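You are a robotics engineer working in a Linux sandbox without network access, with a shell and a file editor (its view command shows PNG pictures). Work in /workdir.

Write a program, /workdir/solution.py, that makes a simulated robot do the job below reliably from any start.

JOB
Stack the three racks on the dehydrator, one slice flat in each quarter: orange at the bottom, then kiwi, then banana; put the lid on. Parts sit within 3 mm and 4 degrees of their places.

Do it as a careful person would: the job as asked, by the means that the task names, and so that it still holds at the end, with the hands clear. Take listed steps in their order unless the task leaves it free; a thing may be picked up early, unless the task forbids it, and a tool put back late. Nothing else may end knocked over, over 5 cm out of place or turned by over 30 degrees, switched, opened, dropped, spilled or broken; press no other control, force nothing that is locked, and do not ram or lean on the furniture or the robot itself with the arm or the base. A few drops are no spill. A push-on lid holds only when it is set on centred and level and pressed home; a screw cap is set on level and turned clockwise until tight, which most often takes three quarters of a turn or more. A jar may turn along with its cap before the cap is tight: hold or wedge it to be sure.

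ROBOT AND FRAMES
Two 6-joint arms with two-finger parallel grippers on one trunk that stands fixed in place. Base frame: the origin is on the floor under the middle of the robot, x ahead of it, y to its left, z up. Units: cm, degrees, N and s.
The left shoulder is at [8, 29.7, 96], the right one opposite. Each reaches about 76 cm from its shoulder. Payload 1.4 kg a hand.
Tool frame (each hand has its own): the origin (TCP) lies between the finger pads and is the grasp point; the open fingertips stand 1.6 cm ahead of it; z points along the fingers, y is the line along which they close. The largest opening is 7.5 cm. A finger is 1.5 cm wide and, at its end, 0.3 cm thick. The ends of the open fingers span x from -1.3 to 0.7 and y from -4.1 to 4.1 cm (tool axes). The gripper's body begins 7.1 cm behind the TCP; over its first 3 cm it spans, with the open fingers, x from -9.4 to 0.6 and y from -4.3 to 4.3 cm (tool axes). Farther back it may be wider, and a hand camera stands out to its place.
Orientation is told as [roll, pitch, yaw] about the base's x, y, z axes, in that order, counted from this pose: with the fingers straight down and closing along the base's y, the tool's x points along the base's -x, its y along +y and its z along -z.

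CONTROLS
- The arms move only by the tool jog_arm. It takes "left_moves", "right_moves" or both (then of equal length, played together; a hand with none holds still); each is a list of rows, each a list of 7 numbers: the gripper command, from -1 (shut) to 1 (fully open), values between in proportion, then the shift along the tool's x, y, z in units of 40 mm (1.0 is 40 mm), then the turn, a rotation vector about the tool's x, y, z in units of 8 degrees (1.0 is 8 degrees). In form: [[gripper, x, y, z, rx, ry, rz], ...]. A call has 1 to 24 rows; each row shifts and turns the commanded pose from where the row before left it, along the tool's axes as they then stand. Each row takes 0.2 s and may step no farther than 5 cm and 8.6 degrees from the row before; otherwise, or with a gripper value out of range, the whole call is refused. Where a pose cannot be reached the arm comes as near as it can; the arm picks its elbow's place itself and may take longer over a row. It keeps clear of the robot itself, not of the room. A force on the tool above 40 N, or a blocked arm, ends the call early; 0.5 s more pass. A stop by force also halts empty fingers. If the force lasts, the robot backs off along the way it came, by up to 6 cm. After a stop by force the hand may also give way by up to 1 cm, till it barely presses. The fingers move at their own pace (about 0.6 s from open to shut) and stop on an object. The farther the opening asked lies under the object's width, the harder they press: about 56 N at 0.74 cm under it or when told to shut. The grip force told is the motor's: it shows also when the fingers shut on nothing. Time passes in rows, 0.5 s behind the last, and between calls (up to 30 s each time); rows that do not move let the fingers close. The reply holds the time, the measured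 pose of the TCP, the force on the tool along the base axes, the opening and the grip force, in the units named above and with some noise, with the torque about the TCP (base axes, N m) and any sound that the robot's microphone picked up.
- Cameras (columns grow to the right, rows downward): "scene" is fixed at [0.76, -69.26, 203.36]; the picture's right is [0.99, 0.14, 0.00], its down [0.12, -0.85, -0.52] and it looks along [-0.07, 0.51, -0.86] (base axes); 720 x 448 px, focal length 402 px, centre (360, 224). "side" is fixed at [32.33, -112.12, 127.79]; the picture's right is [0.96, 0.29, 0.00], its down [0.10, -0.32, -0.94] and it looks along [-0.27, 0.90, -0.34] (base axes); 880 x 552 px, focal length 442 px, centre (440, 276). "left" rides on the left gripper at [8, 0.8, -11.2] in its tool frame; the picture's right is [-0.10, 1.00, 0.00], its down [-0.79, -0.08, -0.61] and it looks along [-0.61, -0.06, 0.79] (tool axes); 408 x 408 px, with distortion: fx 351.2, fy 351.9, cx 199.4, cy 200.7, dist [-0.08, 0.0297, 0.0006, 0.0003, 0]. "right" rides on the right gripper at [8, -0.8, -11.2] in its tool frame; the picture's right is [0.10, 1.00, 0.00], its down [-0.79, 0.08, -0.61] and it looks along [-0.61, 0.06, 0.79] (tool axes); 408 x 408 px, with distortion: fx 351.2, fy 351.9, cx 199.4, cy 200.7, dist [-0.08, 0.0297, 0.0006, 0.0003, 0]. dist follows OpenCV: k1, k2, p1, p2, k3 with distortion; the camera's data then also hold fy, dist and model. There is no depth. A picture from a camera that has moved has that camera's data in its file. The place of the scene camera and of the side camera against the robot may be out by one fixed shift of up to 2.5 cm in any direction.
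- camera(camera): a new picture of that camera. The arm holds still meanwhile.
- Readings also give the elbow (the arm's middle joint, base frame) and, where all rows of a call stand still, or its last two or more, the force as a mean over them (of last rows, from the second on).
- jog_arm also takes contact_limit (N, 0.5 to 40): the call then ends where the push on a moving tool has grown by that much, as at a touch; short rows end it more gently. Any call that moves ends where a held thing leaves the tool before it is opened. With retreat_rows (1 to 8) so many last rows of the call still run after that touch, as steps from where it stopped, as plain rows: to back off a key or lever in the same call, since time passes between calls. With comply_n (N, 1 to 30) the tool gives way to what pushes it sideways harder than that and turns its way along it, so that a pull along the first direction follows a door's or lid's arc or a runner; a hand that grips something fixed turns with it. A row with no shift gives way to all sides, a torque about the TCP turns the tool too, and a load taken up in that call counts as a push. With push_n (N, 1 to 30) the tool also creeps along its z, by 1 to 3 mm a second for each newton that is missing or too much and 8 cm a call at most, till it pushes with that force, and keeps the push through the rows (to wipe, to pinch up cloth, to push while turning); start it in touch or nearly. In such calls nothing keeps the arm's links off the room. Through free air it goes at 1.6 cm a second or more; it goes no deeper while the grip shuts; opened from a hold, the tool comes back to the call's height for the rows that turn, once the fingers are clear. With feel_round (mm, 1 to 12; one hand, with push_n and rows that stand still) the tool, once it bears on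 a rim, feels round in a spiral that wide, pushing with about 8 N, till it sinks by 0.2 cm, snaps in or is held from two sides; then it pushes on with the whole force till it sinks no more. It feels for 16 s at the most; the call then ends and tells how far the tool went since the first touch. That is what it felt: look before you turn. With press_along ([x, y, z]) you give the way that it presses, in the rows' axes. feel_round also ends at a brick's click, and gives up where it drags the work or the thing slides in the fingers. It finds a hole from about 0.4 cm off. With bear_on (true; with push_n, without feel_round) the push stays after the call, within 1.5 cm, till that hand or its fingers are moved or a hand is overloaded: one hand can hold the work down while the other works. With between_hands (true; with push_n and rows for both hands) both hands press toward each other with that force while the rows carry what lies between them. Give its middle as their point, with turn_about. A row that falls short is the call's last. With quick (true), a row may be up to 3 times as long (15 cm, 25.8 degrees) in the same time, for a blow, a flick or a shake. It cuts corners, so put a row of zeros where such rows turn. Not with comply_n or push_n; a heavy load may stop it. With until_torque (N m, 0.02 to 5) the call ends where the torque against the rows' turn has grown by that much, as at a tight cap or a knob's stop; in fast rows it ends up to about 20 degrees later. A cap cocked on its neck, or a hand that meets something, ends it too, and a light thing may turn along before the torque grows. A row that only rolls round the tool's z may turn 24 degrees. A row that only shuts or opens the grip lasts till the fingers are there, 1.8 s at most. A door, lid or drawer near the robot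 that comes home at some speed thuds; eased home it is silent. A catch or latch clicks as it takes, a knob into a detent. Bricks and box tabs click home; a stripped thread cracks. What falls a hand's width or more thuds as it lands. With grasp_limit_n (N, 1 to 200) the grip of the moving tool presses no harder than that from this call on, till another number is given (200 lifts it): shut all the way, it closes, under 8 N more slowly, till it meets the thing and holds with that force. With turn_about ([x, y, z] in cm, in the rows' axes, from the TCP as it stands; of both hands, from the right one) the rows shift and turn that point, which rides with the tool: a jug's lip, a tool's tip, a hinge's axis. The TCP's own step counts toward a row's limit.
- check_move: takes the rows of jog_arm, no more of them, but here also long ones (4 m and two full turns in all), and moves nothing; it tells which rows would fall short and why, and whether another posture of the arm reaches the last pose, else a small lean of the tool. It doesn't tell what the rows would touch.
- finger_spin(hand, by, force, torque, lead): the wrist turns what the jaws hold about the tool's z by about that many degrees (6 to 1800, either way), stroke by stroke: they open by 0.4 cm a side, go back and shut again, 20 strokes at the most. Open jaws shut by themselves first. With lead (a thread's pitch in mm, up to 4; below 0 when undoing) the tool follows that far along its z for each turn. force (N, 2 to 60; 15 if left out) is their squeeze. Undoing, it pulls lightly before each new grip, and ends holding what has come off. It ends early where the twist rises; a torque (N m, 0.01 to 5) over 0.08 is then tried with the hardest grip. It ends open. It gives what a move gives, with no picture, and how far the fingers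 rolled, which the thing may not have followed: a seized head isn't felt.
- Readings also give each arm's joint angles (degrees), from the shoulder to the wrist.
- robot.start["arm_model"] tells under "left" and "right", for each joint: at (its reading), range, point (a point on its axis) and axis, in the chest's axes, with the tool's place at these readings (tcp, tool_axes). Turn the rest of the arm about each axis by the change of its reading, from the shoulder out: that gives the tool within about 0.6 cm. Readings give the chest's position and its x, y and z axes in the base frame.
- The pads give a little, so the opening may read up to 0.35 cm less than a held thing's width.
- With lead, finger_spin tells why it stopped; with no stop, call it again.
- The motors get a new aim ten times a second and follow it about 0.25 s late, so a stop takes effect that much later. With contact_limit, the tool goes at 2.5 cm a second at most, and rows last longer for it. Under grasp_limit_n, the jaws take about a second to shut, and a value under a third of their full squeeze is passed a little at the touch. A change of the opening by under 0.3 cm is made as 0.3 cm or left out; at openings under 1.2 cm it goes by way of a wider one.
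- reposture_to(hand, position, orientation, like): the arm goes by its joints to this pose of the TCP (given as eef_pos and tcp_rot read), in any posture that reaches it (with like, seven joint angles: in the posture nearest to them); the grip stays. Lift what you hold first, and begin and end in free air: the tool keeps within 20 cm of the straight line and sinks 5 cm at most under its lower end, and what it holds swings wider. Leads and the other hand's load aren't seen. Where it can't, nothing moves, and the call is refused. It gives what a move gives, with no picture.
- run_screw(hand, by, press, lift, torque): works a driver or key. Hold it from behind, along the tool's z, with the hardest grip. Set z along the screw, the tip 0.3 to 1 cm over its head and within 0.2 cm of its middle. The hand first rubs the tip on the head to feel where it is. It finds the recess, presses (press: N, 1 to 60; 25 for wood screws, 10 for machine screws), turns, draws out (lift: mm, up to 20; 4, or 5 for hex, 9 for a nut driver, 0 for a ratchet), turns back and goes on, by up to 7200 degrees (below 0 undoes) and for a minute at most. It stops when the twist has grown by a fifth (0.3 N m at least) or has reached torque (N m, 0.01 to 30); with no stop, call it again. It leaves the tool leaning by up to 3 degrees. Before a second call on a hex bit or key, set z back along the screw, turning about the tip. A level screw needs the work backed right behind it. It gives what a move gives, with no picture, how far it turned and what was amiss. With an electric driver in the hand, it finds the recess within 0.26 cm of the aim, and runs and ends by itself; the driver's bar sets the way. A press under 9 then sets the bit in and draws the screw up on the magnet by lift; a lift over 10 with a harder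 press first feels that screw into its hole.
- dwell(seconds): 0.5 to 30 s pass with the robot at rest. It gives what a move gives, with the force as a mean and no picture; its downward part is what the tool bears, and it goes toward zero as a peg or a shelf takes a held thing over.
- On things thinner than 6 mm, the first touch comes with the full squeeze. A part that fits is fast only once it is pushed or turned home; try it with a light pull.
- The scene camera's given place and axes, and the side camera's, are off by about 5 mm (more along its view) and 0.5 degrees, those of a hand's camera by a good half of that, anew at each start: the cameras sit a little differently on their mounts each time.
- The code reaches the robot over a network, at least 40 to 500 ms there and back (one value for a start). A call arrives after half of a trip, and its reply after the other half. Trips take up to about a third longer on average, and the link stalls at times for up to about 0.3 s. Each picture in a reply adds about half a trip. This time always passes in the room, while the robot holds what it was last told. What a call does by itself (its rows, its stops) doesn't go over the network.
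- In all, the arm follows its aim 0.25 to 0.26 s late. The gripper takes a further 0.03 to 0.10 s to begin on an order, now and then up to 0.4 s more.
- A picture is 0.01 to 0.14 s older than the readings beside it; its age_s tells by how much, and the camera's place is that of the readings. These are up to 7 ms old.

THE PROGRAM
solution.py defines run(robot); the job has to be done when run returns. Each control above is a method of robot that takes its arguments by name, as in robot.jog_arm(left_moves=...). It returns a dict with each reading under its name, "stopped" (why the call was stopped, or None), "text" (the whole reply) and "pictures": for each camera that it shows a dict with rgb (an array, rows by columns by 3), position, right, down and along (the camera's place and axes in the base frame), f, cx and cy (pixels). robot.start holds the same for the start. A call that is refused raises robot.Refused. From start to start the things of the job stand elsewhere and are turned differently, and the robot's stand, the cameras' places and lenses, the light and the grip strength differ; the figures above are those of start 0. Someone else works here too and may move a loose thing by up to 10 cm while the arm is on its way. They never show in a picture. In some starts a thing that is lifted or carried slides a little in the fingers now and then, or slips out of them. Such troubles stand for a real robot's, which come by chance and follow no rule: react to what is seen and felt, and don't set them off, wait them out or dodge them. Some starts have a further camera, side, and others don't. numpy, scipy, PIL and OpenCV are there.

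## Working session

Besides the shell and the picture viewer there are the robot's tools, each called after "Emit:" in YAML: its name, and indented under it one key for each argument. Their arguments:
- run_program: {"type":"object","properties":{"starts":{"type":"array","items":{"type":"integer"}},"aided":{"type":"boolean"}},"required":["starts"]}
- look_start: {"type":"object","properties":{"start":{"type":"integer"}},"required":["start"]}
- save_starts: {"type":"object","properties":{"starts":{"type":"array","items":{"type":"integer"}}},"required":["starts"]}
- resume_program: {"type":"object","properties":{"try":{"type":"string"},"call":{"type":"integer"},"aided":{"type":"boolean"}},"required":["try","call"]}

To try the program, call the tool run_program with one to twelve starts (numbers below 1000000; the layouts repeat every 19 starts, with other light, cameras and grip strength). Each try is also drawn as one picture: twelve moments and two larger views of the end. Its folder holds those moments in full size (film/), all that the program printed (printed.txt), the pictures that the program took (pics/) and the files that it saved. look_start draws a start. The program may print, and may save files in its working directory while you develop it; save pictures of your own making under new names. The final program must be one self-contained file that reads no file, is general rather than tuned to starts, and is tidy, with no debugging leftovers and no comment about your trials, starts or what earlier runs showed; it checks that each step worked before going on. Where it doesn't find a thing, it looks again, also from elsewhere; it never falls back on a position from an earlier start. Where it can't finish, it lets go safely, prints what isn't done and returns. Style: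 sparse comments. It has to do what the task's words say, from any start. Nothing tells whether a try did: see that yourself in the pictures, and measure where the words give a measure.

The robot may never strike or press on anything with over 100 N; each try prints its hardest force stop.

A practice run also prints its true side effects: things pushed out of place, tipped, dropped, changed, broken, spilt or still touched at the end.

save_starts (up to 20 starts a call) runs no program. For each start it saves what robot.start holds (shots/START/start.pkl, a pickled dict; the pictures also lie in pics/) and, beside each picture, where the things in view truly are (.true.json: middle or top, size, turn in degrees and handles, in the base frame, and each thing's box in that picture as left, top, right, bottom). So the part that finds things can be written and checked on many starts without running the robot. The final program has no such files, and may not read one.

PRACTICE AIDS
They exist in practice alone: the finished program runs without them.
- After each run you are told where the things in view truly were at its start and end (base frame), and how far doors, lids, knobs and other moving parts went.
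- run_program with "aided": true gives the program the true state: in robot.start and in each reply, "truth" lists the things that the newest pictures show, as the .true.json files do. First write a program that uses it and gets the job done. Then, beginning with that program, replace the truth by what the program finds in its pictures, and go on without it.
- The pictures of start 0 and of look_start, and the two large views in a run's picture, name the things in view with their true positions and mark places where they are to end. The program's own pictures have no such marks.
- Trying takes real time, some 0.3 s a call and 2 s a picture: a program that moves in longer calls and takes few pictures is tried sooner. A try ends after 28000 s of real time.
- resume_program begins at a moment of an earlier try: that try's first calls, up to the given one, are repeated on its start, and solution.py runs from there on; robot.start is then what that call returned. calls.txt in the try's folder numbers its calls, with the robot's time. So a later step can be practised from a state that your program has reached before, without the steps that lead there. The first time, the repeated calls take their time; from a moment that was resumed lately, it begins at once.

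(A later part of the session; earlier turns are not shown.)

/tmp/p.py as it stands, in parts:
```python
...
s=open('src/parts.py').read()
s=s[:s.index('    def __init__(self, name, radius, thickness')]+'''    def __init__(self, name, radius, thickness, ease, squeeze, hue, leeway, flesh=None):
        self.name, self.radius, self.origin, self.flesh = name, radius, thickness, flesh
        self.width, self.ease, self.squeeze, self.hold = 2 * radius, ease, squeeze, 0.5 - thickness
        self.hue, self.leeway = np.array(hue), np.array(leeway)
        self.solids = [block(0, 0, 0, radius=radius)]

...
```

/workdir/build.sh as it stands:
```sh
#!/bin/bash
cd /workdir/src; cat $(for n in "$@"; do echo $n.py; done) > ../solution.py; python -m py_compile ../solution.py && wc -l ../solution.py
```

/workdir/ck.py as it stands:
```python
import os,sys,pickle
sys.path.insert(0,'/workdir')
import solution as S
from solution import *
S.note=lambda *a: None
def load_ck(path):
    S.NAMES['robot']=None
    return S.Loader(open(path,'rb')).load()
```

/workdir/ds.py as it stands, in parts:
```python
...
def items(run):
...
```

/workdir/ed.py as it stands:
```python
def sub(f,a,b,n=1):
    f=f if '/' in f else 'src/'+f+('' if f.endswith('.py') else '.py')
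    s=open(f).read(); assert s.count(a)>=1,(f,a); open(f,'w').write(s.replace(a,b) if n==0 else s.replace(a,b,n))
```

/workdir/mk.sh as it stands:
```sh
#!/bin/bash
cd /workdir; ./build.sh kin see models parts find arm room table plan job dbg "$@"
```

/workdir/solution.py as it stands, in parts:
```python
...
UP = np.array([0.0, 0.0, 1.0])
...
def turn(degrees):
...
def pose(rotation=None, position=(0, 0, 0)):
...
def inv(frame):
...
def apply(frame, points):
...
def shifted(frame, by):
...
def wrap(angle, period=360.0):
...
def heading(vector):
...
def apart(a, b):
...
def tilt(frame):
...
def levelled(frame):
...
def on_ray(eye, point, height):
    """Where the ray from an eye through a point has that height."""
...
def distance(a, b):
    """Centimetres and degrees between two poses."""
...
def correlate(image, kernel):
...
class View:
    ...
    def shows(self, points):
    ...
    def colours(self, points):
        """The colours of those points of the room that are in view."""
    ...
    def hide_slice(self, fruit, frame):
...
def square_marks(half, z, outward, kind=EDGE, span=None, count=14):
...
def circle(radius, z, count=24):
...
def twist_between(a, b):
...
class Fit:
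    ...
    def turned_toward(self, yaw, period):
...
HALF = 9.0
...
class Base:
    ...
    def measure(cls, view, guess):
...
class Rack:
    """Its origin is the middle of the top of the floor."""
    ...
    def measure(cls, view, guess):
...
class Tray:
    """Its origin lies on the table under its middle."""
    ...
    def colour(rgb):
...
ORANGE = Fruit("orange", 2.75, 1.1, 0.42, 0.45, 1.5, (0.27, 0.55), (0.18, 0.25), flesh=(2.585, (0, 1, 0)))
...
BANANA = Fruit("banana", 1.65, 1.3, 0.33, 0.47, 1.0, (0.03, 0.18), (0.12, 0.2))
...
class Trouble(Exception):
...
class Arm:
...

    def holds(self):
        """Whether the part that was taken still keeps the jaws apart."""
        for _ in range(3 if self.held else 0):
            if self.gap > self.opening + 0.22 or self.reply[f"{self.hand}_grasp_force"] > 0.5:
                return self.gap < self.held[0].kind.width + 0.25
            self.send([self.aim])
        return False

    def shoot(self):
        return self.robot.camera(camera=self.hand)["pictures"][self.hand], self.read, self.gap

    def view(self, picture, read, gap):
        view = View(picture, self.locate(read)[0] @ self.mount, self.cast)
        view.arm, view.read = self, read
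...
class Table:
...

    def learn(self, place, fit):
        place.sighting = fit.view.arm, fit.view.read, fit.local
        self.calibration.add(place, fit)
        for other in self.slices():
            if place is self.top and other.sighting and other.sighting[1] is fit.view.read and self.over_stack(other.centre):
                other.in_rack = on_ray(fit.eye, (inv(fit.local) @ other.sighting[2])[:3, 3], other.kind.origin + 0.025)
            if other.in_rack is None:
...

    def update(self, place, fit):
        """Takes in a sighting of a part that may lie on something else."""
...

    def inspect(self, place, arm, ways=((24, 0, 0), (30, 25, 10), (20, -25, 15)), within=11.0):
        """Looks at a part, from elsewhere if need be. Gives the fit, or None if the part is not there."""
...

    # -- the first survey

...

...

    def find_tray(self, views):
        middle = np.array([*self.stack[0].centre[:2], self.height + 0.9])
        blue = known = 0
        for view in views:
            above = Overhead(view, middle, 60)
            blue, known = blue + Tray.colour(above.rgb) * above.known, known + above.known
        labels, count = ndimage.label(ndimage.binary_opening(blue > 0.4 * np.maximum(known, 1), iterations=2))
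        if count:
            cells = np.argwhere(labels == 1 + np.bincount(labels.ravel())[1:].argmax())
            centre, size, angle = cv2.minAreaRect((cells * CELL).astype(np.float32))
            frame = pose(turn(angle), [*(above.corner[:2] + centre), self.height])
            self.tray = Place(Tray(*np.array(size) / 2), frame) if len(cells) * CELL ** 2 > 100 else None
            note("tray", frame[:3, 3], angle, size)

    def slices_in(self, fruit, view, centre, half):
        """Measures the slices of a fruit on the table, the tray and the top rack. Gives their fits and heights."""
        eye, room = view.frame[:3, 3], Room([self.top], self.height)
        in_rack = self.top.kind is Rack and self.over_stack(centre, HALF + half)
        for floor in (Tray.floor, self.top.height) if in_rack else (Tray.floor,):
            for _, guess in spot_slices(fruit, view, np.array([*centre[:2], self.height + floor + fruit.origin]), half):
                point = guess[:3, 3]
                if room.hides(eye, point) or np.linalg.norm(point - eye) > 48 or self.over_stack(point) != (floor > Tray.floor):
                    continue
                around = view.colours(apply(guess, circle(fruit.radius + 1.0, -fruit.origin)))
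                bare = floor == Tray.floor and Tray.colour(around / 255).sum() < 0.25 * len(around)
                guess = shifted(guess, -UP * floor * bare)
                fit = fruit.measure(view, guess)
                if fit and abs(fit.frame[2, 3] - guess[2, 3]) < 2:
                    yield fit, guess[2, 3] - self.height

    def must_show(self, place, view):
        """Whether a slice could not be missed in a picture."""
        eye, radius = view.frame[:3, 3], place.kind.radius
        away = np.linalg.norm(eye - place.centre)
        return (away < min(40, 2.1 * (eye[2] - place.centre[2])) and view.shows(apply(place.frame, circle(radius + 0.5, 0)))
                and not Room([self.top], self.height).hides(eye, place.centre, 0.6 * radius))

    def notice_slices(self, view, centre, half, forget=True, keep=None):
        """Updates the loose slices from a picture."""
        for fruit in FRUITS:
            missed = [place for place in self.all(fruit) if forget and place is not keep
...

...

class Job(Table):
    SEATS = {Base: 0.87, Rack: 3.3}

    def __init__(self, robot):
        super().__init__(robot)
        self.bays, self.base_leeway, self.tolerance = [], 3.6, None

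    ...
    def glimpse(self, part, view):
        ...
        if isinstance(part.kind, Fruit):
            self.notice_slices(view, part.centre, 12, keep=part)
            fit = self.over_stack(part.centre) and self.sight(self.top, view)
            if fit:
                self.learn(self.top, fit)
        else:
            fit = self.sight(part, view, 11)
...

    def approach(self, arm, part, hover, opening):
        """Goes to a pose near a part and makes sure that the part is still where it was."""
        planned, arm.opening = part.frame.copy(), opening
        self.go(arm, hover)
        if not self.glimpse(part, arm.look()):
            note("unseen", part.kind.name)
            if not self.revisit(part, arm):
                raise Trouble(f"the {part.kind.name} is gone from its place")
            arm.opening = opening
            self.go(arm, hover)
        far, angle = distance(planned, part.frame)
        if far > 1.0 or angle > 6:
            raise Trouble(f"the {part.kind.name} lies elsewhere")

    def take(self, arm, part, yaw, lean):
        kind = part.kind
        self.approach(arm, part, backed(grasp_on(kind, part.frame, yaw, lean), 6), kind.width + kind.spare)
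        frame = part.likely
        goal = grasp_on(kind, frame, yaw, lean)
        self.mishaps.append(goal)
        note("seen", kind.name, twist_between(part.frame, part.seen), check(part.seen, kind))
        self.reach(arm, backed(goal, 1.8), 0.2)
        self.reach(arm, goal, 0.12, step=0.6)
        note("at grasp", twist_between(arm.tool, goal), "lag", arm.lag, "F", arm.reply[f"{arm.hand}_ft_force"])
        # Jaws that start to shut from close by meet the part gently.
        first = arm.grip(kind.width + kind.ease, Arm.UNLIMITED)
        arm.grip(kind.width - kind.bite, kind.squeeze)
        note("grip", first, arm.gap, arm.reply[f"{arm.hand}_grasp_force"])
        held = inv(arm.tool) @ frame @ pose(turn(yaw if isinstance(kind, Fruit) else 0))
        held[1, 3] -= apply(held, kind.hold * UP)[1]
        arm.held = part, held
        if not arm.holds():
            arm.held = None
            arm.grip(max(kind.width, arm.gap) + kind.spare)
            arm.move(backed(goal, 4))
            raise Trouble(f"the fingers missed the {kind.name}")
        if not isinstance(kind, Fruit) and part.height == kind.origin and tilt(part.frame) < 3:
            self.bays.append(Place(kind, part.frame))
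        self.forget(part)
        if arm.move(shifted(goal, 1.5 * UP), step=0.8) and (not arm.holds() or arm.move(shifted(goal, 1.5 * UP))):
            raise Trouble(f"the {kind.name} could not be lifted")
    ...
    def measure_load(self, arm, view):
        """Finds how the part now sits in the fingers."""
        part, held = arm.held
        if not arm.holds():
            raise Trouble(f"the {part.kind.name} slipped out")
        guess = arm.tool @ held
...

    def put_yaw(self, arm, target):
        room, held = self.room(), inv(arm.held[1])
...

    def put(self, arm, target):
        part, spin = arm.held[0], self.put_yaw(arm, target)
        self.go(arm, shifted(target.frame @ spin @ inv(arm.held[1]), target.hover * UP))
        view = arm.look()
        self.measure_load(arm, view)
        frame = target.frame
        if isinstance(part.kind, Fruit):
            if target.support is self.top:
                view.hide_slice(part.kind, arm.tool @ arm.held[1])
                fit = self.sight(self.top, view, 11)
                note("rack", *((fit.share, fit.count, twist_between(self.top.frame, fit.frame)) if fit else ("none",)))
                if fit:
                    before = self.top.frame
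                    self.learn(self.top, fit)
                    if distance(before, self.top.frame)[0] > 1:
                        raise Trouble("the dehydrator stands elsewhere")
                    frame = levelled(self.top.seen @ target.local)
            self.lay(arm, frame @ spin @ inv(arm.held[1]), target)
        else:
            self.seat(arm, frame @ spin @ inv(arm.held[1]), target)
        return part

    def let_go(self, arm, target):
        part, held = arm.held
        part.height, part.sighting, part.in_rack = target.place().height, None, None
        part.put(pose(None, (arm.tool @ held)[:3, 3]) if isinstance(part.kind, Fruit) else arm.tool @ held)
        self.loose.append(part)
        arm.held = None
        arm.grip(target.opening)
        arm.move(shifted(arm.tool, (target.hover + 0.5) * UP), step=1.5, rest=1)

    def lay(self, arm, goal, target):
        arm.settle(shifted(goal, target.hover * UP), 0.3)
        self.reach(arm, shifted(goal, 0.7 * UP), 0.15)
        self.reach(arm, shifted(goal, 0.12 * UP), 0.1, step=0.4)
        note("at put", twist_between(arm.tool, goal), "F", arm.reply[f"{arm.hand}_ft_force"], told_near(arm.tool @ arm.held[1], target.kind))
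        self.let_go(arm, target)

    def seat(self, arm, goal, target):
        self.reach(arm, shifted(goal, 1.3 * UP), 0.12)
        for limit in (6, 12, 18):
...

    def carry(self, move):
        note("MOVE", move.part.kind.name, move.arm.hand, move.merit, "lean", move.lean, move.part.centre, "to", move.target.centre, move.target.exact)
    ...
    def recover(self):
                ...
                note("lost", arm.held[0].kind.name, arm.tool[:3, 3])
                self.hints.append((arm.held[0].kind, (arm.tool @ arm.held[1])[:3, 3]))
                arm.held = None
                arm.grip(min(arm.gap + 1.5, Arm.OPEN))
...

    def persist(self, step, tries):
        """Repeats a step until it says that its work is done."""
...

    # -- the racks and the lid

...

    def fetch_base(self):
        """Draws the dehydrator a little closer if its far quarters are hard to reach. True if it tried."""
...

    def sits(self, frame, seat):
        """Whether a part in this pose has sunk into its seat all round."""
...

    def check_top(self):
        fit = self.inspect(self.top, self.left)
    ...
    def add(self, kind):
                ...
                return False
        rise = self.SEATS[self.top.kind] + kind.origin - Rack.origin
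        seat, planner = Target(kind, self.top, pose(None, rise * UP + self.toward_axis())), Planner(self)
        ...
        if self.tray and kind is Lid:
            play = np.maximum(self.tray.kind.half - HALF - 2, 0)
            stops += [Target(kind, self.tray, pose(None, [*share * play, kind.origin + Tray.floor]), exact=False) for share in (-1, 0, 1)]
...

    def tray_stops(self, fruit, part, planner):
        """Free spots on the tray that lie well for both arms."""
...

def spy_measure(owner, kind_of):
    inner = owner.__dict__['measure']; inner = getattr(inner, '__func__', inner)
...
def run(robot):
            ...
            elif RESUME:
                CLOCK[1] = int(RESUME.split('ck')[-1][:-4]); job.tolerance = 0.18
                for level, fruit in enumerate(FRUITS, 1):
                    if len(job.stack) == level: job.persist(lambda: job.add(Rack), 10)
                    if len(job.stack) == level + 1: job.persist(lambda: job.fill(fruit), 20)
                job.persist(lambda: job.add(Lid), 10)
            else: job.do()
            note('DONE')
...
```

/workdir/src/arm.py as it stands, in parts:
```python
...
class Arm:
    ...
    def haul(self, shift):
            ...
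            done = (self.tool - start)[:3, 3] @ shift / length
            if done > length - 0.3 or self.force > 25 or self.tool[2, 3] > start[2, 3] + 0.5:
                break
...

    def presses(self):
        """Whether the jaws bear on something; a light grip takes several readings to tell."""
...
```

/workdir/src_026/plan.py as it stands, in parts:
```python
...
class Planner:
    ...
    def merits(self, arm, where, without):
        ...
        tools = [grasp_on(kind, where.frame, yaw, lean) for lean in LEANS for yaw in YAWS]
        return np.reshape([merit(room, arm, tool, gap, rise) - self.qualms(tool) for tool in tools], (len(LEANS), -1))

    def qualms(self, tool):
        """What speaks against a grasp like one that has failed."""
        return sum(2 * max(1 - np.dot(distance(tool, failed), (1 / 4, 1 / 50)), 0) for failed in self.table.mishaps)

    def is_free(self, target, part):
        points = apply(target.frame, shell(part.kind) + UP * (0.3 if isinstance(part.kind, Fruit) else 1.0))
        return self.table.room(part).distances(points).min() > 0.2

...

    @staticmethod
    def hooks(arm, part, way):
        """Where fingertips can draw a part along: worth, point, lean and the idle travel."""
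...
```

```bash
cd /workdir && python3 - <<'E'
from ed import sub
def cut(f,a,b,new):
    f='src/'+f+'.py'; s=open(f).read(); i=s.index(a); j=s.index(b,i) if b else len(s); open(f,'w').write(s[:i]+new+s[j:])

sub('arm','self.force > 25 or','self.force > 22 or')
cut('arm','    def presses(self):','    def shoot(','''    def holds(self):
        """Whether the jaws bear on the part that was taken; a light grip needs several readings to tell."""
        if not self.held or self.gap > self.held[0].kind.width + 0.25:
            return False
        evidence = 0.0
        for _ in range(8):
            evidence += self.reply[f"{self.hand}_grasp_force"] - 0.22
            if abs(evidence) > 0.6:
                break
            self.send([self.aim])
        return evidence > 0

''')

# ---- table
cut('table','    def learn(self, place, fit):','    def update(','''    def learn(self, place, fit):
        place.sighting = fit.view.arm, fit.view.read, fit.local
        self.calibration.add(place, fit)
        self.arrange_slices()

''')
cut('table','    def inspect(','    # -- the first survey','''    def observe(self, view, centre, half, keep=None):
        """Updates the slices round a point and what they lie on. Gives the fit of the top of the stack, if any."""
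        fit = self.over_stack(centre) and self.sight(self.top, view, 11)
        if fit:
            self.learn(self.top, fit)
        else:
            self.trace_tray(view)
        self.notice_slices(view, centre, half, keep=keep, rack=fit)
        return fit

    def check_top(self):
        """Measures the top of the stack, from elsewhere too until it and each slice in it have shown."""
        before, fit = {place: place.fixes for place in self.slices()}, None
        for away, turned, slant in ((24, 0, 0), (30, 25, 10), (20, -25, 15), (26, -10, -10)):
            self.face(self.left, self.top.centre, away, turned=turned, slant=slant)
            fit = self.observe(self.left.look(), self.top.centre, HALF + 2) or fit
            unseen = [place for place in self.slices() if self.over_stack(place.centre) and place.fixes <= before.get(place, 0)]
            if fit and not unseen:
                return
        if not fit:
            raise Trouble(f"the {self.top.kind.name} on top cannot be seen")
        note("forget unseen", *(place.centre for place in unseen))
        self.loose = [place for place in self.loose if place not in unseen]

''')
cut('table','    def find_tray(','    def must_show(','''    def find_tray(self, views):
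        frame = spot_tray(views, np.array([*self.top.centre[:2], self.height]), 60)
        if frame is not None:
            self.tray = Place(Tray, frame)
            for view in views:
                self.trace_tray(view)
            note("tray", self.tray.centre, self.tray.yaw, twist_between(frame, self.tray.frame))

    def trace_tray(self, view):
        if self.tray:
            self.tray.frame[2, 3] = self.height
            fit = Tray.measure(view, self.tray.frame)
            if fit:
                self.tray.put(fit.frame)

    def review_tray(self):
        """Finds the tray and what lies on it anew."""
        former, views = self.tray, []
        for point in apply(former.frame, [[x, 0, 1] for x in (-13, 13, 0)]):
            arm = self.nearer_arm(former.centre)
            self.face(arm, point, 32)
            views.append(arm.look())
        self.find_tray(views)
        if apart(former.centre, self.tray.centre) > 1:
            carried = [place for place in self.slices() if (abs(apply(inv(former.frame), place.centre)) < [*Tray.half, 4]).all()]
            self.loose = [place for place in self.loose if place not in carried]
        for view in views:
            self.notice_slices(view, self.tray.centre, 22)

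    def arrange_slices(self):
        for place in self.slices():
            if place.in_rack is None:
                place.frame[:3, 3] = *place.seen[:2, 3], self.height + place.height
            else:
                place.frame[:3, 3] = apply(self.top.frame, place.in_rack)

    def slices_in(self, fruit, view, centre, half):
        """Measures the slices of a fruit on the table, the tray and the top rack. Gives their fits and heights."""
        eye, room, guesses, found = view.frame[:3, 3], Room([self.top], self.height), [], []
        in_rack = self.top.kind is Rack and self.over_stack(centre, HALF + half)
        for floor in (Tray.floor, self.top.height) if in_rack else (Tray.floor,):
            for _, guess in spot_slices(fruit, view, np.array([*centre[:2], self.height + floor + fruit.origin]), half):
                around = view.colours(apply(guess, circle(fruit.radius + 1.0, -fruit.origin)))
                bare = floor == Tray.floor and Tray.colour(around / 255).sum() < 0.25 * len(around)
                if self.over_stack(guess[:3, 3]) == (floor > Tray.floor):
                    guesses.append(shifted(guess, -UP * floor * bare))
        for guess in guesses + [place.frame.copy() for place in self.all(fruit) if view.shows(place.centre[None])]:
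            point, away = guess[:3, 3], np.linalg.norm(guess[:3, 3] - eye)
            if away > 48 or room.hides(eye, point) or any(apart(point, other) < 1.4 * fruit.radius for other in found):
                continue
            fit = fruit.measure(view, guess)
            rise = fit.frame[2, 3] - point[2] if fit else math.inf
            if abs(rise) < 2.5:
                found.append(fit.frame[:3, 3])
                yield fit, point[2] - self.height + rise * (rise > 0.035 * away or tilt(fit.frame) > 6 and rise > 0)

''')
cut('table','    def notice_slices(',None,'''    def notice_slices(self, view, centre, half, forget=True, keep=None, rack=None):
        """Updates the loose slices from a picture; `rack` is the fit of the top rack in it."""
        for fruit in FRUITS:
            missed = [place for place in self.all(fruit) if forget and place is not keep
                      and abs(place.centre - centre)[:2].max() < half - 1 and self.must_show(place, view)]
            for fit, height in self.slices_in(fruit, view, centre, half):
                point = np.array([*fit.frame[:2, 3], self.height + height])
                twins = [place for place in self.all(fruit) if np.linalg.norm(place.centre - point) < 1.4 * fruit.radius]
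                place = twins[0] if twins else Place(fruit, pose(None, point))
                if not twins:
                    self.loose.append(place)
                if forget or not place.sighting or np.linalg.norm(fit.eye) < np.linalg.norm(place.sighting[2][:3, 3]):
                    place.sighting, place.height = (view.arm, view.read, fit.local), height
                if rack and self.over_stack(point):
                    place.fix(on_ray(rack.eye, (inv(rack.local) @ fit.local)[:3, 3], height - self.top.height + 0.025))
                elif not twins or apart(point, place.centre) > 0.6:
                    place.in_rack = None
                missed = [other for other in missed if other is not place]
            for place in missed:
                note("forget", fruit.name, place.centre)
            self.hints += [(fruit, place.centre) for place in missed]
            self.loose = [place for place in self.loose if place not in missed]
        self.arrange_slices()
''')
open('src/find.py','a').write('''

def spot_tray(views, centre, half):
    """The rough pose in which the tray covers most of the blue round a point on the table, or None."""
    blue = known = 0
    for view in views:
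        above = Overhead(view, centre + 0.9 * UP, half)
        blue, known = blue + Tray.colour(above.rgb) * above.known, known + above.known
    votes = (blue - 0.3 * known) / np.maximum(known, 1) * CELL ** 2
    grid, yaws = level_grid(np.arange(-78, 79) * CELL), np.arange(0, 180, 2)
    areas = np.array([correlate(votes, (abs(grid @ turn(yaw))[..., :2] < Tray.half).all(axis=2)) for yaw in yaws])
    for cell, point in above.peaks(areas.max(axis=0), 60, 6):
        return pose(turn(yaws[areas[:, cell[0], cell[1]].argmax()]), point - 0.9 * UP)
    return None
''')

# ---- plan
cut('plan','    @staticmethod\n    def hooks(',None,'''    def free_run(self, part, way, most):
        """How far a part can slide that way."""
        room, underside = self.table.room(part), apply(part.frame, shell(part.kind)) + 0.9 * UP
        free = [room.distances(underside + length * way).min() > 0.3 for length in np.arange(0.5, most + 0.1, 0.5)]
        return np.cumprod(free).sum() / 2

    @staticmethod
    def hooks(arm, part, way):
        """Where fingertips can draw a part along: worth, point, lean and the idle travel."""
        if part.kind is Rack:
            wall = 8.6 / np.abs(way @ part.frame[:3, :2]).max()
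            for lean, inside, depth in itertools.product((28, 36, 44, 50, 55), (1.4, 2, 2.6, 3.2, 3.8), (1.2, 2.0)):
                idle = inside - (depth - 0.3) * math.tan(math.radians(lean))
                yield depth - lean / 30 - idle, part.centre + (wall - inside) * way + (Rack.top - depth) * UP, lean, idle
        else:
            # Past some 44 degrees of lean the pads no longer touch the lid, only the smooth fingers do.
            for lean, inside in itertools.product((28, 33, 37, 40, 43, 47, 51), (0.8, 1.3, 2)):
                points = apply(part.frame, square_marks(HALF - inside, 0, 1, span=7, count=7)[:, :3])
                yield inside - (lean / 38) ** 6, min(points, key=lambda point: apart(point, arm.kin.foot)), lean, 0.8

    def pull(self, part, wanted):
        """The best way to draw a part closer by about that shift, the lid by its top, a rack by its near wall."""
        arm, pulls = self.table.nearer_arm(part.centre), []
        room, others = self.table.room(), self.table.room(part)
        for aside in range(-40, 41, 10):
            way = turn(heading(wanted) + aside)[:, 0]
            length = self.free_run(part, way, np.linalg.norm(wanted))
            for worth, point, lean, idle in self.hooks(arm, part, way) if length >= 1 else ():
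                yaw, gain = heading(point - arm.kin.foot), length * math.cos(math.radians(aside))
                start = grasp_pose(point, yaw, lean)
                end = grasp_pose(point + (length + idle) * way, yaw, max(lean - 1.5 * gain, 28) if part.kind is Lid else lean)
                worth += gain / 2 + min(merit(room, arm, start, CLAW, 2), merit(others, arm, end, CLAW, 0))
                pulls.append(Pull(worth, arm, part, start, end))
        return best(pull for pull in pulls if np.isfinite(pull.merit))
''')
sub('plan','''        return np.reshape([merit(room, arm, tool, gap, rise) - self.qualms(tool) for tool in tools], (len(LEANS), -1))

    def qualms(self, tool):
        """What speaks against a grasp like one that has failed."""
        return sum(2 * max(1 - np.dot(distance(tool, failed), (1 / 4, 1 / 50)), 0) for failed in self.table.mishaps)
''','''        face = UP if isinstance(where, Target) else where.seen[:3, 2]
        return np.reshape([merit(room, arm, tool, gap, rise) - self.qualms(tool, face) for tool in tools], (len(LEANS), -1))

    def qualms(self, tool, face):
        """What speaks against a grasp that closes askew to a tipped face, or is like one that has failed."""
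        return (10 * max(abs(tool[:3, 1] @ face) - 0.04, 0)
                + sum(2 * max(1 - np.dot(distance(tool, failed), (1 / 4, 1 / 50)), 0) for failed in self.table.mishaps))
''')

# ---- job
sub('job','self.bays, self.base_leeway, self.tolerance = [], 3.6, None','self.bays, self.base_leeway, self.corrections = [], 3.6, collections.Counter()')
sub('job','''            self.notice_slices(view, part.centre, 12, keep=part)
            fit = self.over_stack(part.centre) and self.sight(self.top, view)
            if fit:
                self.learn(self.top, fit)
''','''            self.observe(view, part.centre.copy(), 12, keep=part)
''')
cut('job','    def approach(','    def put_yaw(','''    def approach(self, arm, part, hover, opening):
        """Goes to a pose near a part and makes sure that the part is still where it was."""
        planned, arm.opening = part.frame.copy(), opening
        self.go(arm, hover)
        at_hand = self.glimpse(part, arm.look())
        found = at_hand or self.revisit(part, arm)
        at_hand or note("unseen", part.kind.name)
        far, angle = distance(planned, part.frame)
        if not found or far > 1.0 or angle > 6:
            if isinstance(part.kind, Fruit) and self.tray and not self.over_stack(planned[:3, 3]):
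                self.review_tray()
            raise Trouble(f"the {part.kind.name} lies elsewhere")
        if not at_hand:
            arm.opening = opening
            self.go(arm, hover)

    def close_on(self, arm, kind):
        if not isinstance(kind, Fruit):
            # Jaws that start to shut from close by meet the part gently.
            arm.grip(kind.width + kind.ease, Arm.UNLIMITED)
            arm.grip(kind.width - kind.bite, kind.squeeze)
            return arm.holds()
        for deeper in (0, 0.12):
            arm.pinch(kind.width + kind.ease - deeper)
            if arm.holds():
                return True
            arm.grip(kind.width + 0.8)
        return False

    def take(self, arm, part, yaw, lean):
        kind, opening = part.kind, part.kind.width + part.kind.spare
        self.approach(arm, part, backed(grasp_on(kind, part.frame, yaw, lean), 6), opening)
        frame = part.likely
        goal = grasp_on(kind, frame, yaw, lean)
        self.mishaps.append(goal)
        note("seen", kind.name, twist_between(part.frame, part.seen), check(part.seen, kind))
        if self.room(part).clearance(arm, grasp_on(kind, part.frame, yaw, lean), opening) < 0.1:
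            raise Trouble(f"something is too near the {kind.name}")
        arm.reach(backed(goal, 1.8), 0.2)
        arm.reach(goal, 0.12, step=0.6)
        note("at grasp", twist_between(arm.tool, goal), "lag", arm.lag, "F", arm.reply[f"{arm.hand}_ft_force"])
        held = inv(arm.tool) @ frame @ pose(turn(yaw if isinstance(kind, Fruit) else 0))
        held[1, 3] -= apply(held, kind.hold * UP)[1]
        arm.held = part, held
        if not self.close_on(arm, kind):
            arm.held = None
            arm.grip(max(opening, arm.gap + 0.3))
            arm.move(backed(goal, 4))
            raise Trouble(f"the fingers missed the {kind.name}")
        if not isinstance(kind, Fruit) and part.height == kind.origin and tilt(part.frame) < 3:
            self.bays.append(Place(kind, part.frame))
        self.forget(part)
        if arm.move(shifted(goal, 1.5 * UP), step=0.8) and (not arm.holds() or arm.move(shifted(goal, 1.5 * UP))):
            raise Trouble(f"the {kind.name} could not be lifted")
        if not arm.holds():
            self.measure_load(arm, arm.look())
        self.mishaps.pop()

    # -- putting down

    def measure_load(self, arm, view):
        """Finds how the part now sits in the fingers."""
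        part, held = arm.held
        guess, soft = arm.tool @ held, isinstance(part.kind, Fruit)
        if soft:
            fit = part.kind.measure(view, guess, arm.gap)
        else:
            fit = part.kind.measure(view, guess)
            fit = fit and fit.turned_toward(heading(guess[:3, 0]), part.kind.period)
        off = distance(guess, fit.frame)[0] if fit else math.inf
        note("load", *((fit.share, fit.count, twist_between(guess, fit.frame)) if fit else ("none",)), check(fit.frame if fit else guess, part.kind), arm.reply[f"{arm.hand}_grasp_force"])
        if not (soft and off < 1 or arm.holds()):
            raise Trouble(f"the {part.kind.name} slipped out")
        if off < 2:
            seen = arm.mount @ fit.local
            if soft:
                # A slice's distance from the camera is less sure than its bearing, and it swings level as it is set down.
                ray = seen[:3, 3] - arm.mount[:3, 3]
                ray /= np.linalg.norm(ray)
                seen = shifted(seen, -0.5 * ray * np.clip((seen - held)[:3, 3] @ ray, -0.3, 0.3))
                seen = pose(held[:3, :3], seen[:3, 3] + (held - seen)[:3, 2] * 0.4 * (distance(seen, held)[1] > 5))
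            arm.held = part, seen

''')
cut('job','    def put(self, arm, target):','    def carry(','''    def put(self, arm, target):
        spin = self.put_yaw(arm, target)
        (self.lay if isinstance(target.kind, Fruit) else self.seat)(arm, target, spin)
        part, held = arm.held
        part.height, part.sighting, part.in_rack, part.fixes = target.place().height, None, None, 0
        part.put(arm.tool @ held)
        if isinstance(part.kind, Fruit):
            part.put(pose(None, target.centre))
            part.in_rack = target.local[:3, 3] if target.exact else None
        self.loose.append(part)
        arm.held = None
        arm.grip(target.opening)
        arm.move(shifted(arm.tool, (target.hover + 0.5) * UP), step=1.5, rest=1)

    def lay(self, arm, target, spin):
        part, frame = arm.held[0], target.frame
        hover = shifted(frame @ spin @ inv(arm.held[1]), target.hover * UP)
        # The hand keeps on in one direction, so that the play of its joints is the same for the picture and the laying.
        bearing = heading(target.centre - arm.kin.foot)
        lead = turn(bearing) @ [-0.6, math.copysign(0.8, wrap(heading(part.centre - arm.kin.foot) - bearing)), 0]
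        self.go(arm, shifted(hover, 2.5 * lead + UP))
        arm.move(shifted(hover, lead), step=0.6, rest=1)
        view = arm.look()
        self.measure_load(arm, view)
        view.hide_slice(part.kind, arm.tool @ arm.held[1])
        before = target.centre
        if self.observe(view, before, 10) and target.exact:
            frame = levelled(self.top.seen @ target.local)
        note("rack", frame is not target.frame and twist_between(target.frame, frame))
        if apart(before, target.centre) > 1 or not Planner(self).is_free(target, part, 0):
            raise Trouble(f"the place for the {part.kind.name} has changed")
        goal = frame @ spin @ inv(arm.held[1])
        arm.reach(shifted(goal, (target.hover - 0.5) * UP), 0.3, step=0.6)
        arm.reach(shifted(goal, 0.7 * UP), 0.15)
        arm.reach(shifted(goal, 0.12 * UP), 0.1, step=0.4)
        note("at put", twist_between(arm.tool, goal), "F", arm.reply[f"{arm.hand}_ft_force"], told_near(arm.tool @ arm.held[1], target.kind))
        low_look(self, arm, target)

    def seat(self, arm, target, spin):
        self.go(arm, shifted(target.frame @ spin @ inv(arm.held[1]), target.hover * UP))
        self.measure_load(arm, arm.look())
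        goal = target.frame @ spin @ inv(arm.held[1])
        arm.reach(shifted(goal, 1.3 * UP), 0.12)
        for limit in (6, 12, 18):
            if not arm.move(shifted(goal, 0.2 * UP), step=0.25, rest=1, contact_limit=limit):
                break
        if target.exact and arm.tool[2, 3] < goal[2, 3] + 0.45:
            arm.reach(shifted(goal, 0.2 * UP), 0.08)
        note("lower", twist_between(goal, arm.tool), arm.tool[2, 3] - goal[2, 3], "F", arm.reply[f"{arm.hand}_ft_force"])
        arm.move(shifted(goal, -(0.1 if target.exact else 0.4) * UP), step=0.2, rest=1, contact_limit=6)
        note("lower", twist_between(goal, arm.tool), arm.tool[2, 3] - goal[2, 3], "F", arm.reply[f"{arm.hand}_ft_force"])
        self.measure_load(arm, arm.look())
        if target.exact and not self.sits(arm.tool @ arm.held[1], target.frame):
            raise Trouble(f"the {target.kind.name} did not go down")
        if target.exact and self.top.kind is Base:
            self.draw_base(arm)

    def draw_base(self, arm):
        """Slides the dehydrator a little closer, by the rack just set on it, if its far quarters are hard to reach."""
        base, planner = self.top, Planner(self)
        shifts = [self.inward(point, 59, 0, self.base_leeway) for point in apply(base.frame, Rack.quarters)]
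        wanted, ways = np.linalg.norm(shifts, axis=1).max(), [turn(heading(sum(shifts)) + aside)[:, 0] for aside in range(-45, 46, 15)]
        shift = max((way * planner.free_run(base, way, wanted) for way in ways), key=lambda shift: shift @ sum(shifts))
        if np.linalg.norm(shift) > 1.4:
            note("PULL base", shift, base.centre, told_near(base.frame, Base))
            start = arm.tool
            arm.haul(shift)
            shift = (arm.tool - start)[:3, 3] * [1, 1, 0]
            self.base_leeway = max(self.base_leeway - np.linalg.norm(shift), 0)
            self.calibration.release(base)
            base.sighting, base.frame = None, shifted(base.frame, shift)
            self.measure_load(arm, arm.look())
            note("drawn", shift, base.centre, told_near(base.frame, Base))

''')
sub('plan','def is_free(self, target, part):','def is_free(self, target, part, margin=0.2):')
sub('plan','.distances(points).min() > 0.2','.distances(points).min() > margin')
sub('job','''                self.hints.append((arm.held[0].kind, (arm.tool @ arm.held[1])[:3, 3]))
''','''                part, held = arm.held
                self.hints += [(part.kind, point) for point in np.linspace(part.centre, (arm.tool @ held)[:3, 3], 4)]
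''')
cut('job','    def persist(','    # -- the racks and the lid','''    def persist(self, step):
        """Repeats a step until it says that its work is done."""
        failures = 0
        for _ in range(45):
            try:
                if step():
                    return
                failures = 0
            except Trouble as trouble:
                note("TROUBLE", trouble)
                self.recover()
                failures += 1
                if failures == 9:
                    raise
        raise Trouble("too many tries failed")

    def account_for(self, kind, count, least):
        """Looks where parts were lost while some of a kind are missing, and everywhere if too few are left."""
        points = {tuple(np.round(point[:2] / 8)): point for lost, point in self.hints if lost is kind}
        self.hints = [hint for hint in self.hints if hint[0] is not kind]
        for (away, turned), point in itertools.product(((26, 0), (32, 30), (26, -30)), reversed(points.values())):
            if len(self.all(kind)) < count:
                point = np.array([*point[:2], self.top.centre[2] if self.over_stack(point) else self.height + 1])
                arm = self.nearer_arm(point)
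                self.face(arm, point, away, turned=turned)
                if isinstance(kind, Fruit):
                    self.observe(arm.look(), point, 18)
                else:
                    self.gather(kind, [arm.look()])
        self.search(kind, least)
        if len(self.all(kind)) < least:
            raise Trouble(f"no {kind.name} was found")

''')
sub('job','self.reach(arm, ','arm.reach(',0)
cut('job','    def fetch_base(','    def sits(','')
cut('job','    def check_top(self):','        rise = self.SEATS','''    def add(self, kind, fruit):
        """One step toward the next rack or the lid, over a rack that is full of a fruit. True once it sits."""
        if not any(self.over_stack(part.centre, 14) for part in self.all(kind)):
            if not fruit:
                self.check_top()
            elif not self.fill(fruit):
                return False
        self.account_for(kind, 4 - len(self.stack) if kind is Rack else 1, 1)
''')
sub('job','self.tray.kind.half - HALF - 2','Tray.half - HALF - 2')
cut('job','    def tray_stops(',None,'''    def tray_stops(self, fruit):
        """Free spots on the tray that lie well for both arms."""
        if not self.tray:
            return []
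        spans = [np.linspace(-half, half, round(4 * half)) for half in Tray.half - fruit.radius - 1.4]
        spots = np.array([[x, y, Tray.floor + fruit.origin] for x in spans[0] for y in spans[1]])
        points = apply(self.tray.frame, spots)

        def distances(point):
            return np.linalg.norm((points - point)[:, :2], axis=1)

        cost = sum(np.maximum(distances(arm.kin.foot) - easy, 0) ** 2 for arm, easy in ((self.left, 45), (self.right, 56)))
        for other in self.slices():
            cost[distances(other.centre) < fruit.radius + other.kind.radius + 1.0] = math.inf
        stops = []
        while len(stops) < 8 and np.isfinite(cost.min()):
            stops.append(Target(fruit, self.tray, pose(None, spots[cost.argmin()]), exact=False))
            cost[distances(stops[-1].centre) < 2] = math.inf
        return stops

    def fill(self, fruit):
        """One step toward a full top rack. True once each quarter has its slice, flat in its middle."""
        middles = Rack.quarters + fruit.origin * UP + self.toward_axis() / 2
        quarters = [Target(fruit, self.top, pose(None, middle)) for middle in middles]

        def laid(within):
            return {quarter: part for quarter in quarters for part in self.all(fruit)
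                    if np.linalg.norm(part.centre - quarter.centre) < within and tilt(part.seen) < 6}

        done = laid(1.0)
        if len(done) == 4:
            self.check_top()
            note("FINAL", *[(part.centre - quarter.centre)[:2] * 10 for quarter, part in laid(1.0).items()])
            done = laid(min(0.2 + 0.015 * self.corrections[fruit], 0.3))
            if len(done) == 4:
                return True
            self.corrections[fruit] += 1
        if len(self.all(fruit)) < 4:
            self.account_for(fruit, 4, len(done) + 1)
        planner = Planner(self)
        empty = [quarter for quarter in quarters if quarter not in done]
        parts = [part for part in self.all(fruit) if part not in done.values()]
        strays = [part for part in parts if self.over_stack(part.centre)]
        if strays:
            move = best(planner.move(part, quarter) for part in strays for quarter in empty)
        else:
            moves = [[planner.move(part, quarter) for quarter in empty] for part in parts]
            scores = np.array([[move.merit if move else -5 for move in row] for row in moves]).reshape(len(parts), len(empty))
            move = best(moves[i][j] for i, j in zip(*optimize.linear_sum_assignment(-scores)))
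        if not move or move.merit < 3:
            stops = self.tray_stops(fruit)
            relays = [planner.relay(part, stops, empty) for part in strays or parts]
            move = best([move, *(relay._replace(merit=relay.merit - 1) for relay in relays if relay)])
        if not move:
            for part in parts:
                self.revisit(part, self.nearer_arm(part.centre))
            raise Trouble(f"no {fruit.name} slice can be brought to its quarter")
        self.carry(move)
        if not self.glimpse(move.part, move.arm.look()):
            note("unseen after put")
            self.revisit(move.part, move.arm)
        note("laid", (move.part.centre - move.target.centre) * 10, "true", true_offset(move.part.frame, fruit), move.part.fixes)
        return False

    def do(self):
        self.survey()
        for kind, fruit in LAYERS:
            self.persist(functools.partial(self.add, kind, fruit))
''')
sub('job','''class Job(Table):
''','''LAYERS = (Rack, None), (Rack, ORANGE), (Rack, KIWI), (Lid, BANANA)


class Job(Table):
''')
cut('dbg',"                CLOCK[1] = int(RESUME","            else: job.do()",'''                CLOCK[1] = int(RESUME.split('ck')[-1][:-4])
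                for kind, fruit in LAYERS[len(job.stack) - 1:]: job.persist(functools.partial(job.add, kind, fruit))
''')
sub('dbg','def spy_measure(','''def low_look(job, arm, target):
    if not target.exact: return
    view = arm.look(); guess = arm.tool @ arm.held[1]
    fit = target.kind.measure(view, guess, arm.gap); view.hide_slice(target.kind, fit.frame if fit else guess)
    rack = job.sight(job.top, view, 0.1)
    if not rack: return note('low none')
    o = [turn(job.top.yaw) @ (p - target.local[:3, 3]) * 10 for p in (apply(inv(rack.frame), guess[:3, 3]), apply(inv(rack.frame), (fit.frame if fit else guess)[:3, 3]))]
    note('low', rack.count, *o, twist_between(job.top.seen, rack.frame))

def spy_measure(''')
E
grep -n "def relay" -A10 src/plan.py | head -3; ./mk.sh; python3 -m pyflakes solution.py 2>&1 | head
```

```text
90:    def relay(self, part, stops, targets):
91-        """The first leg of the best way to any of the targets by way of a stop."""
92-        moves = []
2206 ../solution.py
python3.13: No module named pyflakes
```

```bash
cd /workdir && python3 - <<'E'
from ed import sub
sub('job','''        if len(self.all(fruit)) < 4:
            self.account_for(fruit, 4, len(done) + 1)
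''','''        self.account_for(fruit, 4, len(done) + 1)
''')
from tools import *
print([ (s,sum('slice' in t['name'] for t in truth(s))) for s in range(19)])
E
./mk.sh; cat > dry.py <<'E'
"""replays a logged survey, then plans the whole job with parts teleported"""
from ck import *
from tools import log
import time
class Fake:
    def __init__(s,run): s.L=log(run); s.start=s.L[0][2]; s.cams=[i for i,l in enumerate(s.L) if l[0]=='camera']; s.k=0
    def jog_arm(s,**k): return s.L[s.cams[s.k]-1][2] if s.L[s.cams[s.k]-1][0]!='camera' else s.L[s.cams[s.k]-2][2]
    def camera(s,camera): s.k+=1; return s.L[s.cams[s.k-1]][2]
run=(int(sys.argv[1]),int(sys.argv[2])); t0=time.time()
S.note=lambda *a: a[0]=='tray' and print(*a)
j=Job(Fake(run)); j.survey(); print(run,[len(j.all(k)) for k in (Rack,Lid,*FRUITS)],[round(p.height,1) for p in j.slices()],'%.0fs'%(time.time()-t0))
Arm.tool=property(lambda a:a.at); Arm.gap=property(lambda a:a.opening)
for a in j.arms: a.at=j.station(a,50 if a is j.left else -50,27,25,0)
out=[]
def travel(s,arm,path): arm.at=path[-1]
def carry(s,m):
    arm,part,t=m.arm,m.part,m.target; k=part.kind; out.append('%s%s%d%s(%.1f)'%(k.name[0],arm.hand[0].upper(),m.lean,''if t.exact else 's',m.merit))
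    g=grasp_on(k,part.frame,m.yaw,m.lean); arm.opening=k.width+k.spare; s.go(arm,backed(g,6))
    assert s.room(part).clearance(arm,g,arm.opening)>.1
    if not isinstance(k,Fruit): s.bays.append(Place(k,part.frame))
    arm.held=part,inv(g)@part.frame@pose(turn(m.yaw*isinstance(k,Fruit))); s.forget(part); arm.at=shifted(g,1.5*UP); arm.opening=k.width
    spin=s.put_yaw(arm,t); h=shifted(t.frame@spin@inv(arm.held[1]),t.hover*UP); b=heading(t.centre-arm.kin.foot)
    s.go(arm,shifted(h,(2.5*turn(b)@[-.6,math.copysign(.8,wrap(heading(part.centre-arm.kin.foot)-b)),0]+UP)*isinstance(k,Fruit)))
    part.height,part.sighting=t.place().height,None; part.put(t.frame); part.in_rack=t.local[:3,3] if t.exact and isinstance(k,Fruit) else None; s.loose.append(part); arm.held=None; arm.at=shifted(h,.5*UP)
    if t.exact and s.top.kind is Base:
        arm.haul=lambda sh:(out.append('BASE%s'%sh[:2]),setattr(arm,'at',shifted(arm.at,sh)),part.put(shifted(part.frame,sh))); s.draw_base(arm)
def draw(s,p): out.append('PULL'+p.part.kind.name[0]); p.part.frame=shifted(p.part.frame,(p.end-p.start)[:3,3]*[.85,.85,0]); p.part.sighting=None
S.told_near=S.true_offset=lambda *a:0
Job.travel=travel; Job.carry=carry; Job.draw_closer=draw; Job.check_top=Job.measure_load=lambda *a:None; Job.glimpse=Job.revisit=lambda *a:True; Arm.look=lambda a:None
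try:
    for kind,fruit in LAYERS:
        for _ in range(14):
            if j.add(kind,fruit): break
except Trouble as t: out.append('TROUBLE %s'%t)
print(*out,'%.0fs'%(time.time()-t0))
E
export OMP_NUM_THREADS=1; (python3 dry.py 24 3 2>&1 | tail -5 | cut -c1-600) & (python3 dry.py 24 12 2>&1 | tail -5 | cut -c1-600); wait
```

```text
[(0, 12), (1, 12), (2, 12), (3, 12), (4, 12), (5, 12), (6, 12), (7, 12), (8, 12), (9, 12), (10, 12), (11, 12), (12, 12), (13, 12), (14, 11), (15, 12), (16, 12), (17, 12), (18, 12)]
2205 ../solution.py
tray [ 52.4  -26.83  73.72] 89.05491275503859 [-0.71  0.06 -0.    0.    0.    0.02]
(24, 12) [3, 1, 4, 4, 4] [np.float64(1.8), np.float64(1.6), np.float64(1.6), np.float64(1.6), np.float64(1.6), np.float64(1.6), np.float64(1.6), np.float64(1.8), np.float64(1.8), np.float64(1.6), np.float64(1.6), np.float64(1.8)] 33s
rL28(6.4) oR28(4.2) oR36(3.5) TROUBLE no orange slice can be brought to its quarter 44s
tray [ 49.24 -19.86  73.75] 90.0567485784746 [-0.09 -0.3   0.    0.    0.    0.  ]
(24, 3) [3, 1, 4, 4, 4] [np.float64(1.8), np.float64(1.6), np.float64(1.6), np.float64(1.6), np.float64(1.6), np.float64(1.6), np.float64(1.6), np.float64(1.8), np.float64(1.6), np.float64(1.6), np.float64(1.8), np.float64(1.8)] 33s
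rL28(7.2) oR32(3.5) oR40(2.5) oL40(2.3) oR20s(3.2) oL36(4.2) rL28(6.9) kL28(6.6) kL36(5.5) kR28(4.5) kR12s(4.7) kL28(5.7) rL40(3.5) bL20(7.5) bL32(6.0) bL40(3.8) bR32s(5.6) bL28(7.4) lR52s(5.7) lL36(5.7) 82s
```

```bash
cd /workdir && cat > top.py <<'E'
from ck import *
from tools import save,grid
def top(j,name='',extra=()):
    im=np.full((420,800,3),255,np.uint8); P=lambda p:(int(400-p[1]*5),int(420-(p[0]-5)*5))
    for a in j.arms:
        for r in (49,57,61,65,70): cv2.circle(im,P(a.kin.foot),r*5,(200,200,200),1)
    for p in j.stack[-1:]+j.loose+[j.tray]:
        if isinstance(p.kind,Fruit): cv2.circle(im,P(p.centre),int(p.kind.radius*5),{'o':(255,140,0),'k':(0,170,0),'b':(200,200,0)}[p.kind.name[0]],-1)
        else:
            h=Tray.half if p.kind is Tray else (9,9); cv2.polylines(im,[np.array([P(q) for q in apply(p.frame,np.array([[1,1,0],[1,-1,0],[-1,-1,0],[-1,1,0]])*[*h,0])])],True,(0,0,200),1); cv2.putText(im,p.kind.name[0],P(p.centre),0,.5,(0,0,0))
    for e in extra: cv2.circle(im,P(e),2,(255,0,0),-1)
    cv2.putText(im,str(name),(5,20),0,.6,(255,0,0),2); return im
E
python3 - <<'E'
s=open('dry.py').read()
s=s.replace("j=Job(Fake(run)); j.survey(); print(run,[len(j.all(k)) for k in (Rack,Lid,*FRUITS)],[round(p.height,1) for p in j.slices()],","""f='cache/s%d.pkl'%run[1]
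if not os.path.exists(f):
    j=Job(Fake(run)); j.survey(); j.shots={}
    for a in j.arms: a.robot=None
    S.Saver(open(f,'wb')).dump(j)
j=load_ck(f); print(run,[len(j.all(k)) for k in (Rack,Lid,*FRUITS)],np.unique([round(p.height-p.kind.origin,1) for p in j.slices()]),""")
s+="from top import *\nsave('top%d'%run[1],top(j,run))\n"
open('dry.py','w').write(s)
E
mkdir -p cache; export OMP_NUM_THREADS=1; for a in "24 0" "26 1" "26 2" "24 3" "24 4" "26 5" "24 6" "24 7" "26 8" "25 9" "24 10" "26 11" "24 12" "26 13" "24 14" "26 15" "26 16"; do echo $a; done | timeout 570 xargs -P2 -L1 sh -c 'python3 dry.py $0 $1 2>&1 | tail -2 | cut -c1-400 | tr "\n" " "; echo'
```

```text
                 ~~~^^^ TypeError: 'function' object is not subscriptable 
                 ~~~^^^ TypeError: 'function' object is not subscriptable 
                 ~~~^^^ TypeError: 'function' object is not subscriptable 
                 ~~~^^^ TypeError: 'function' object is not subscriptable 
    ~~~~~~~~~~^^^^^ KeyError: <solution.Arm object at 0x7f1eab6ed1d0> 
                 ~~~^^^ TypeError: 'function' object is not subscriptable 
                 ~~~^^^ TypeError: 'function' object is not subscriptable 
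                 ~~~^^^ TypeError: 'function' object is not subscriptable 
                 ~~~^^^ TypeError: 'function' object is not subscriptable 
                 ~~~^^^ TypeError: 'function' object is not subscriptable 
    ~~~~~~~~~~^^^^^ KeyError: <solution.Arm object at 0x7fcc036c1310> 
                 ~~~^^^ TypeError: 'function' object is not subscriptable 
                 ~~~^^^ TypeError: 'function' object is not subscriptable 
                 ~~~^^^ TypeError: 'function' object is not subscriptable 
                 ~~~^^^ TypeError: 'function' object is not subscriptable 
                 ~~~^^^ TypeError: 'function' object is not subscriptable 
                 ~~~^^^ TypeError: 'function' object is not subscriptable 
```

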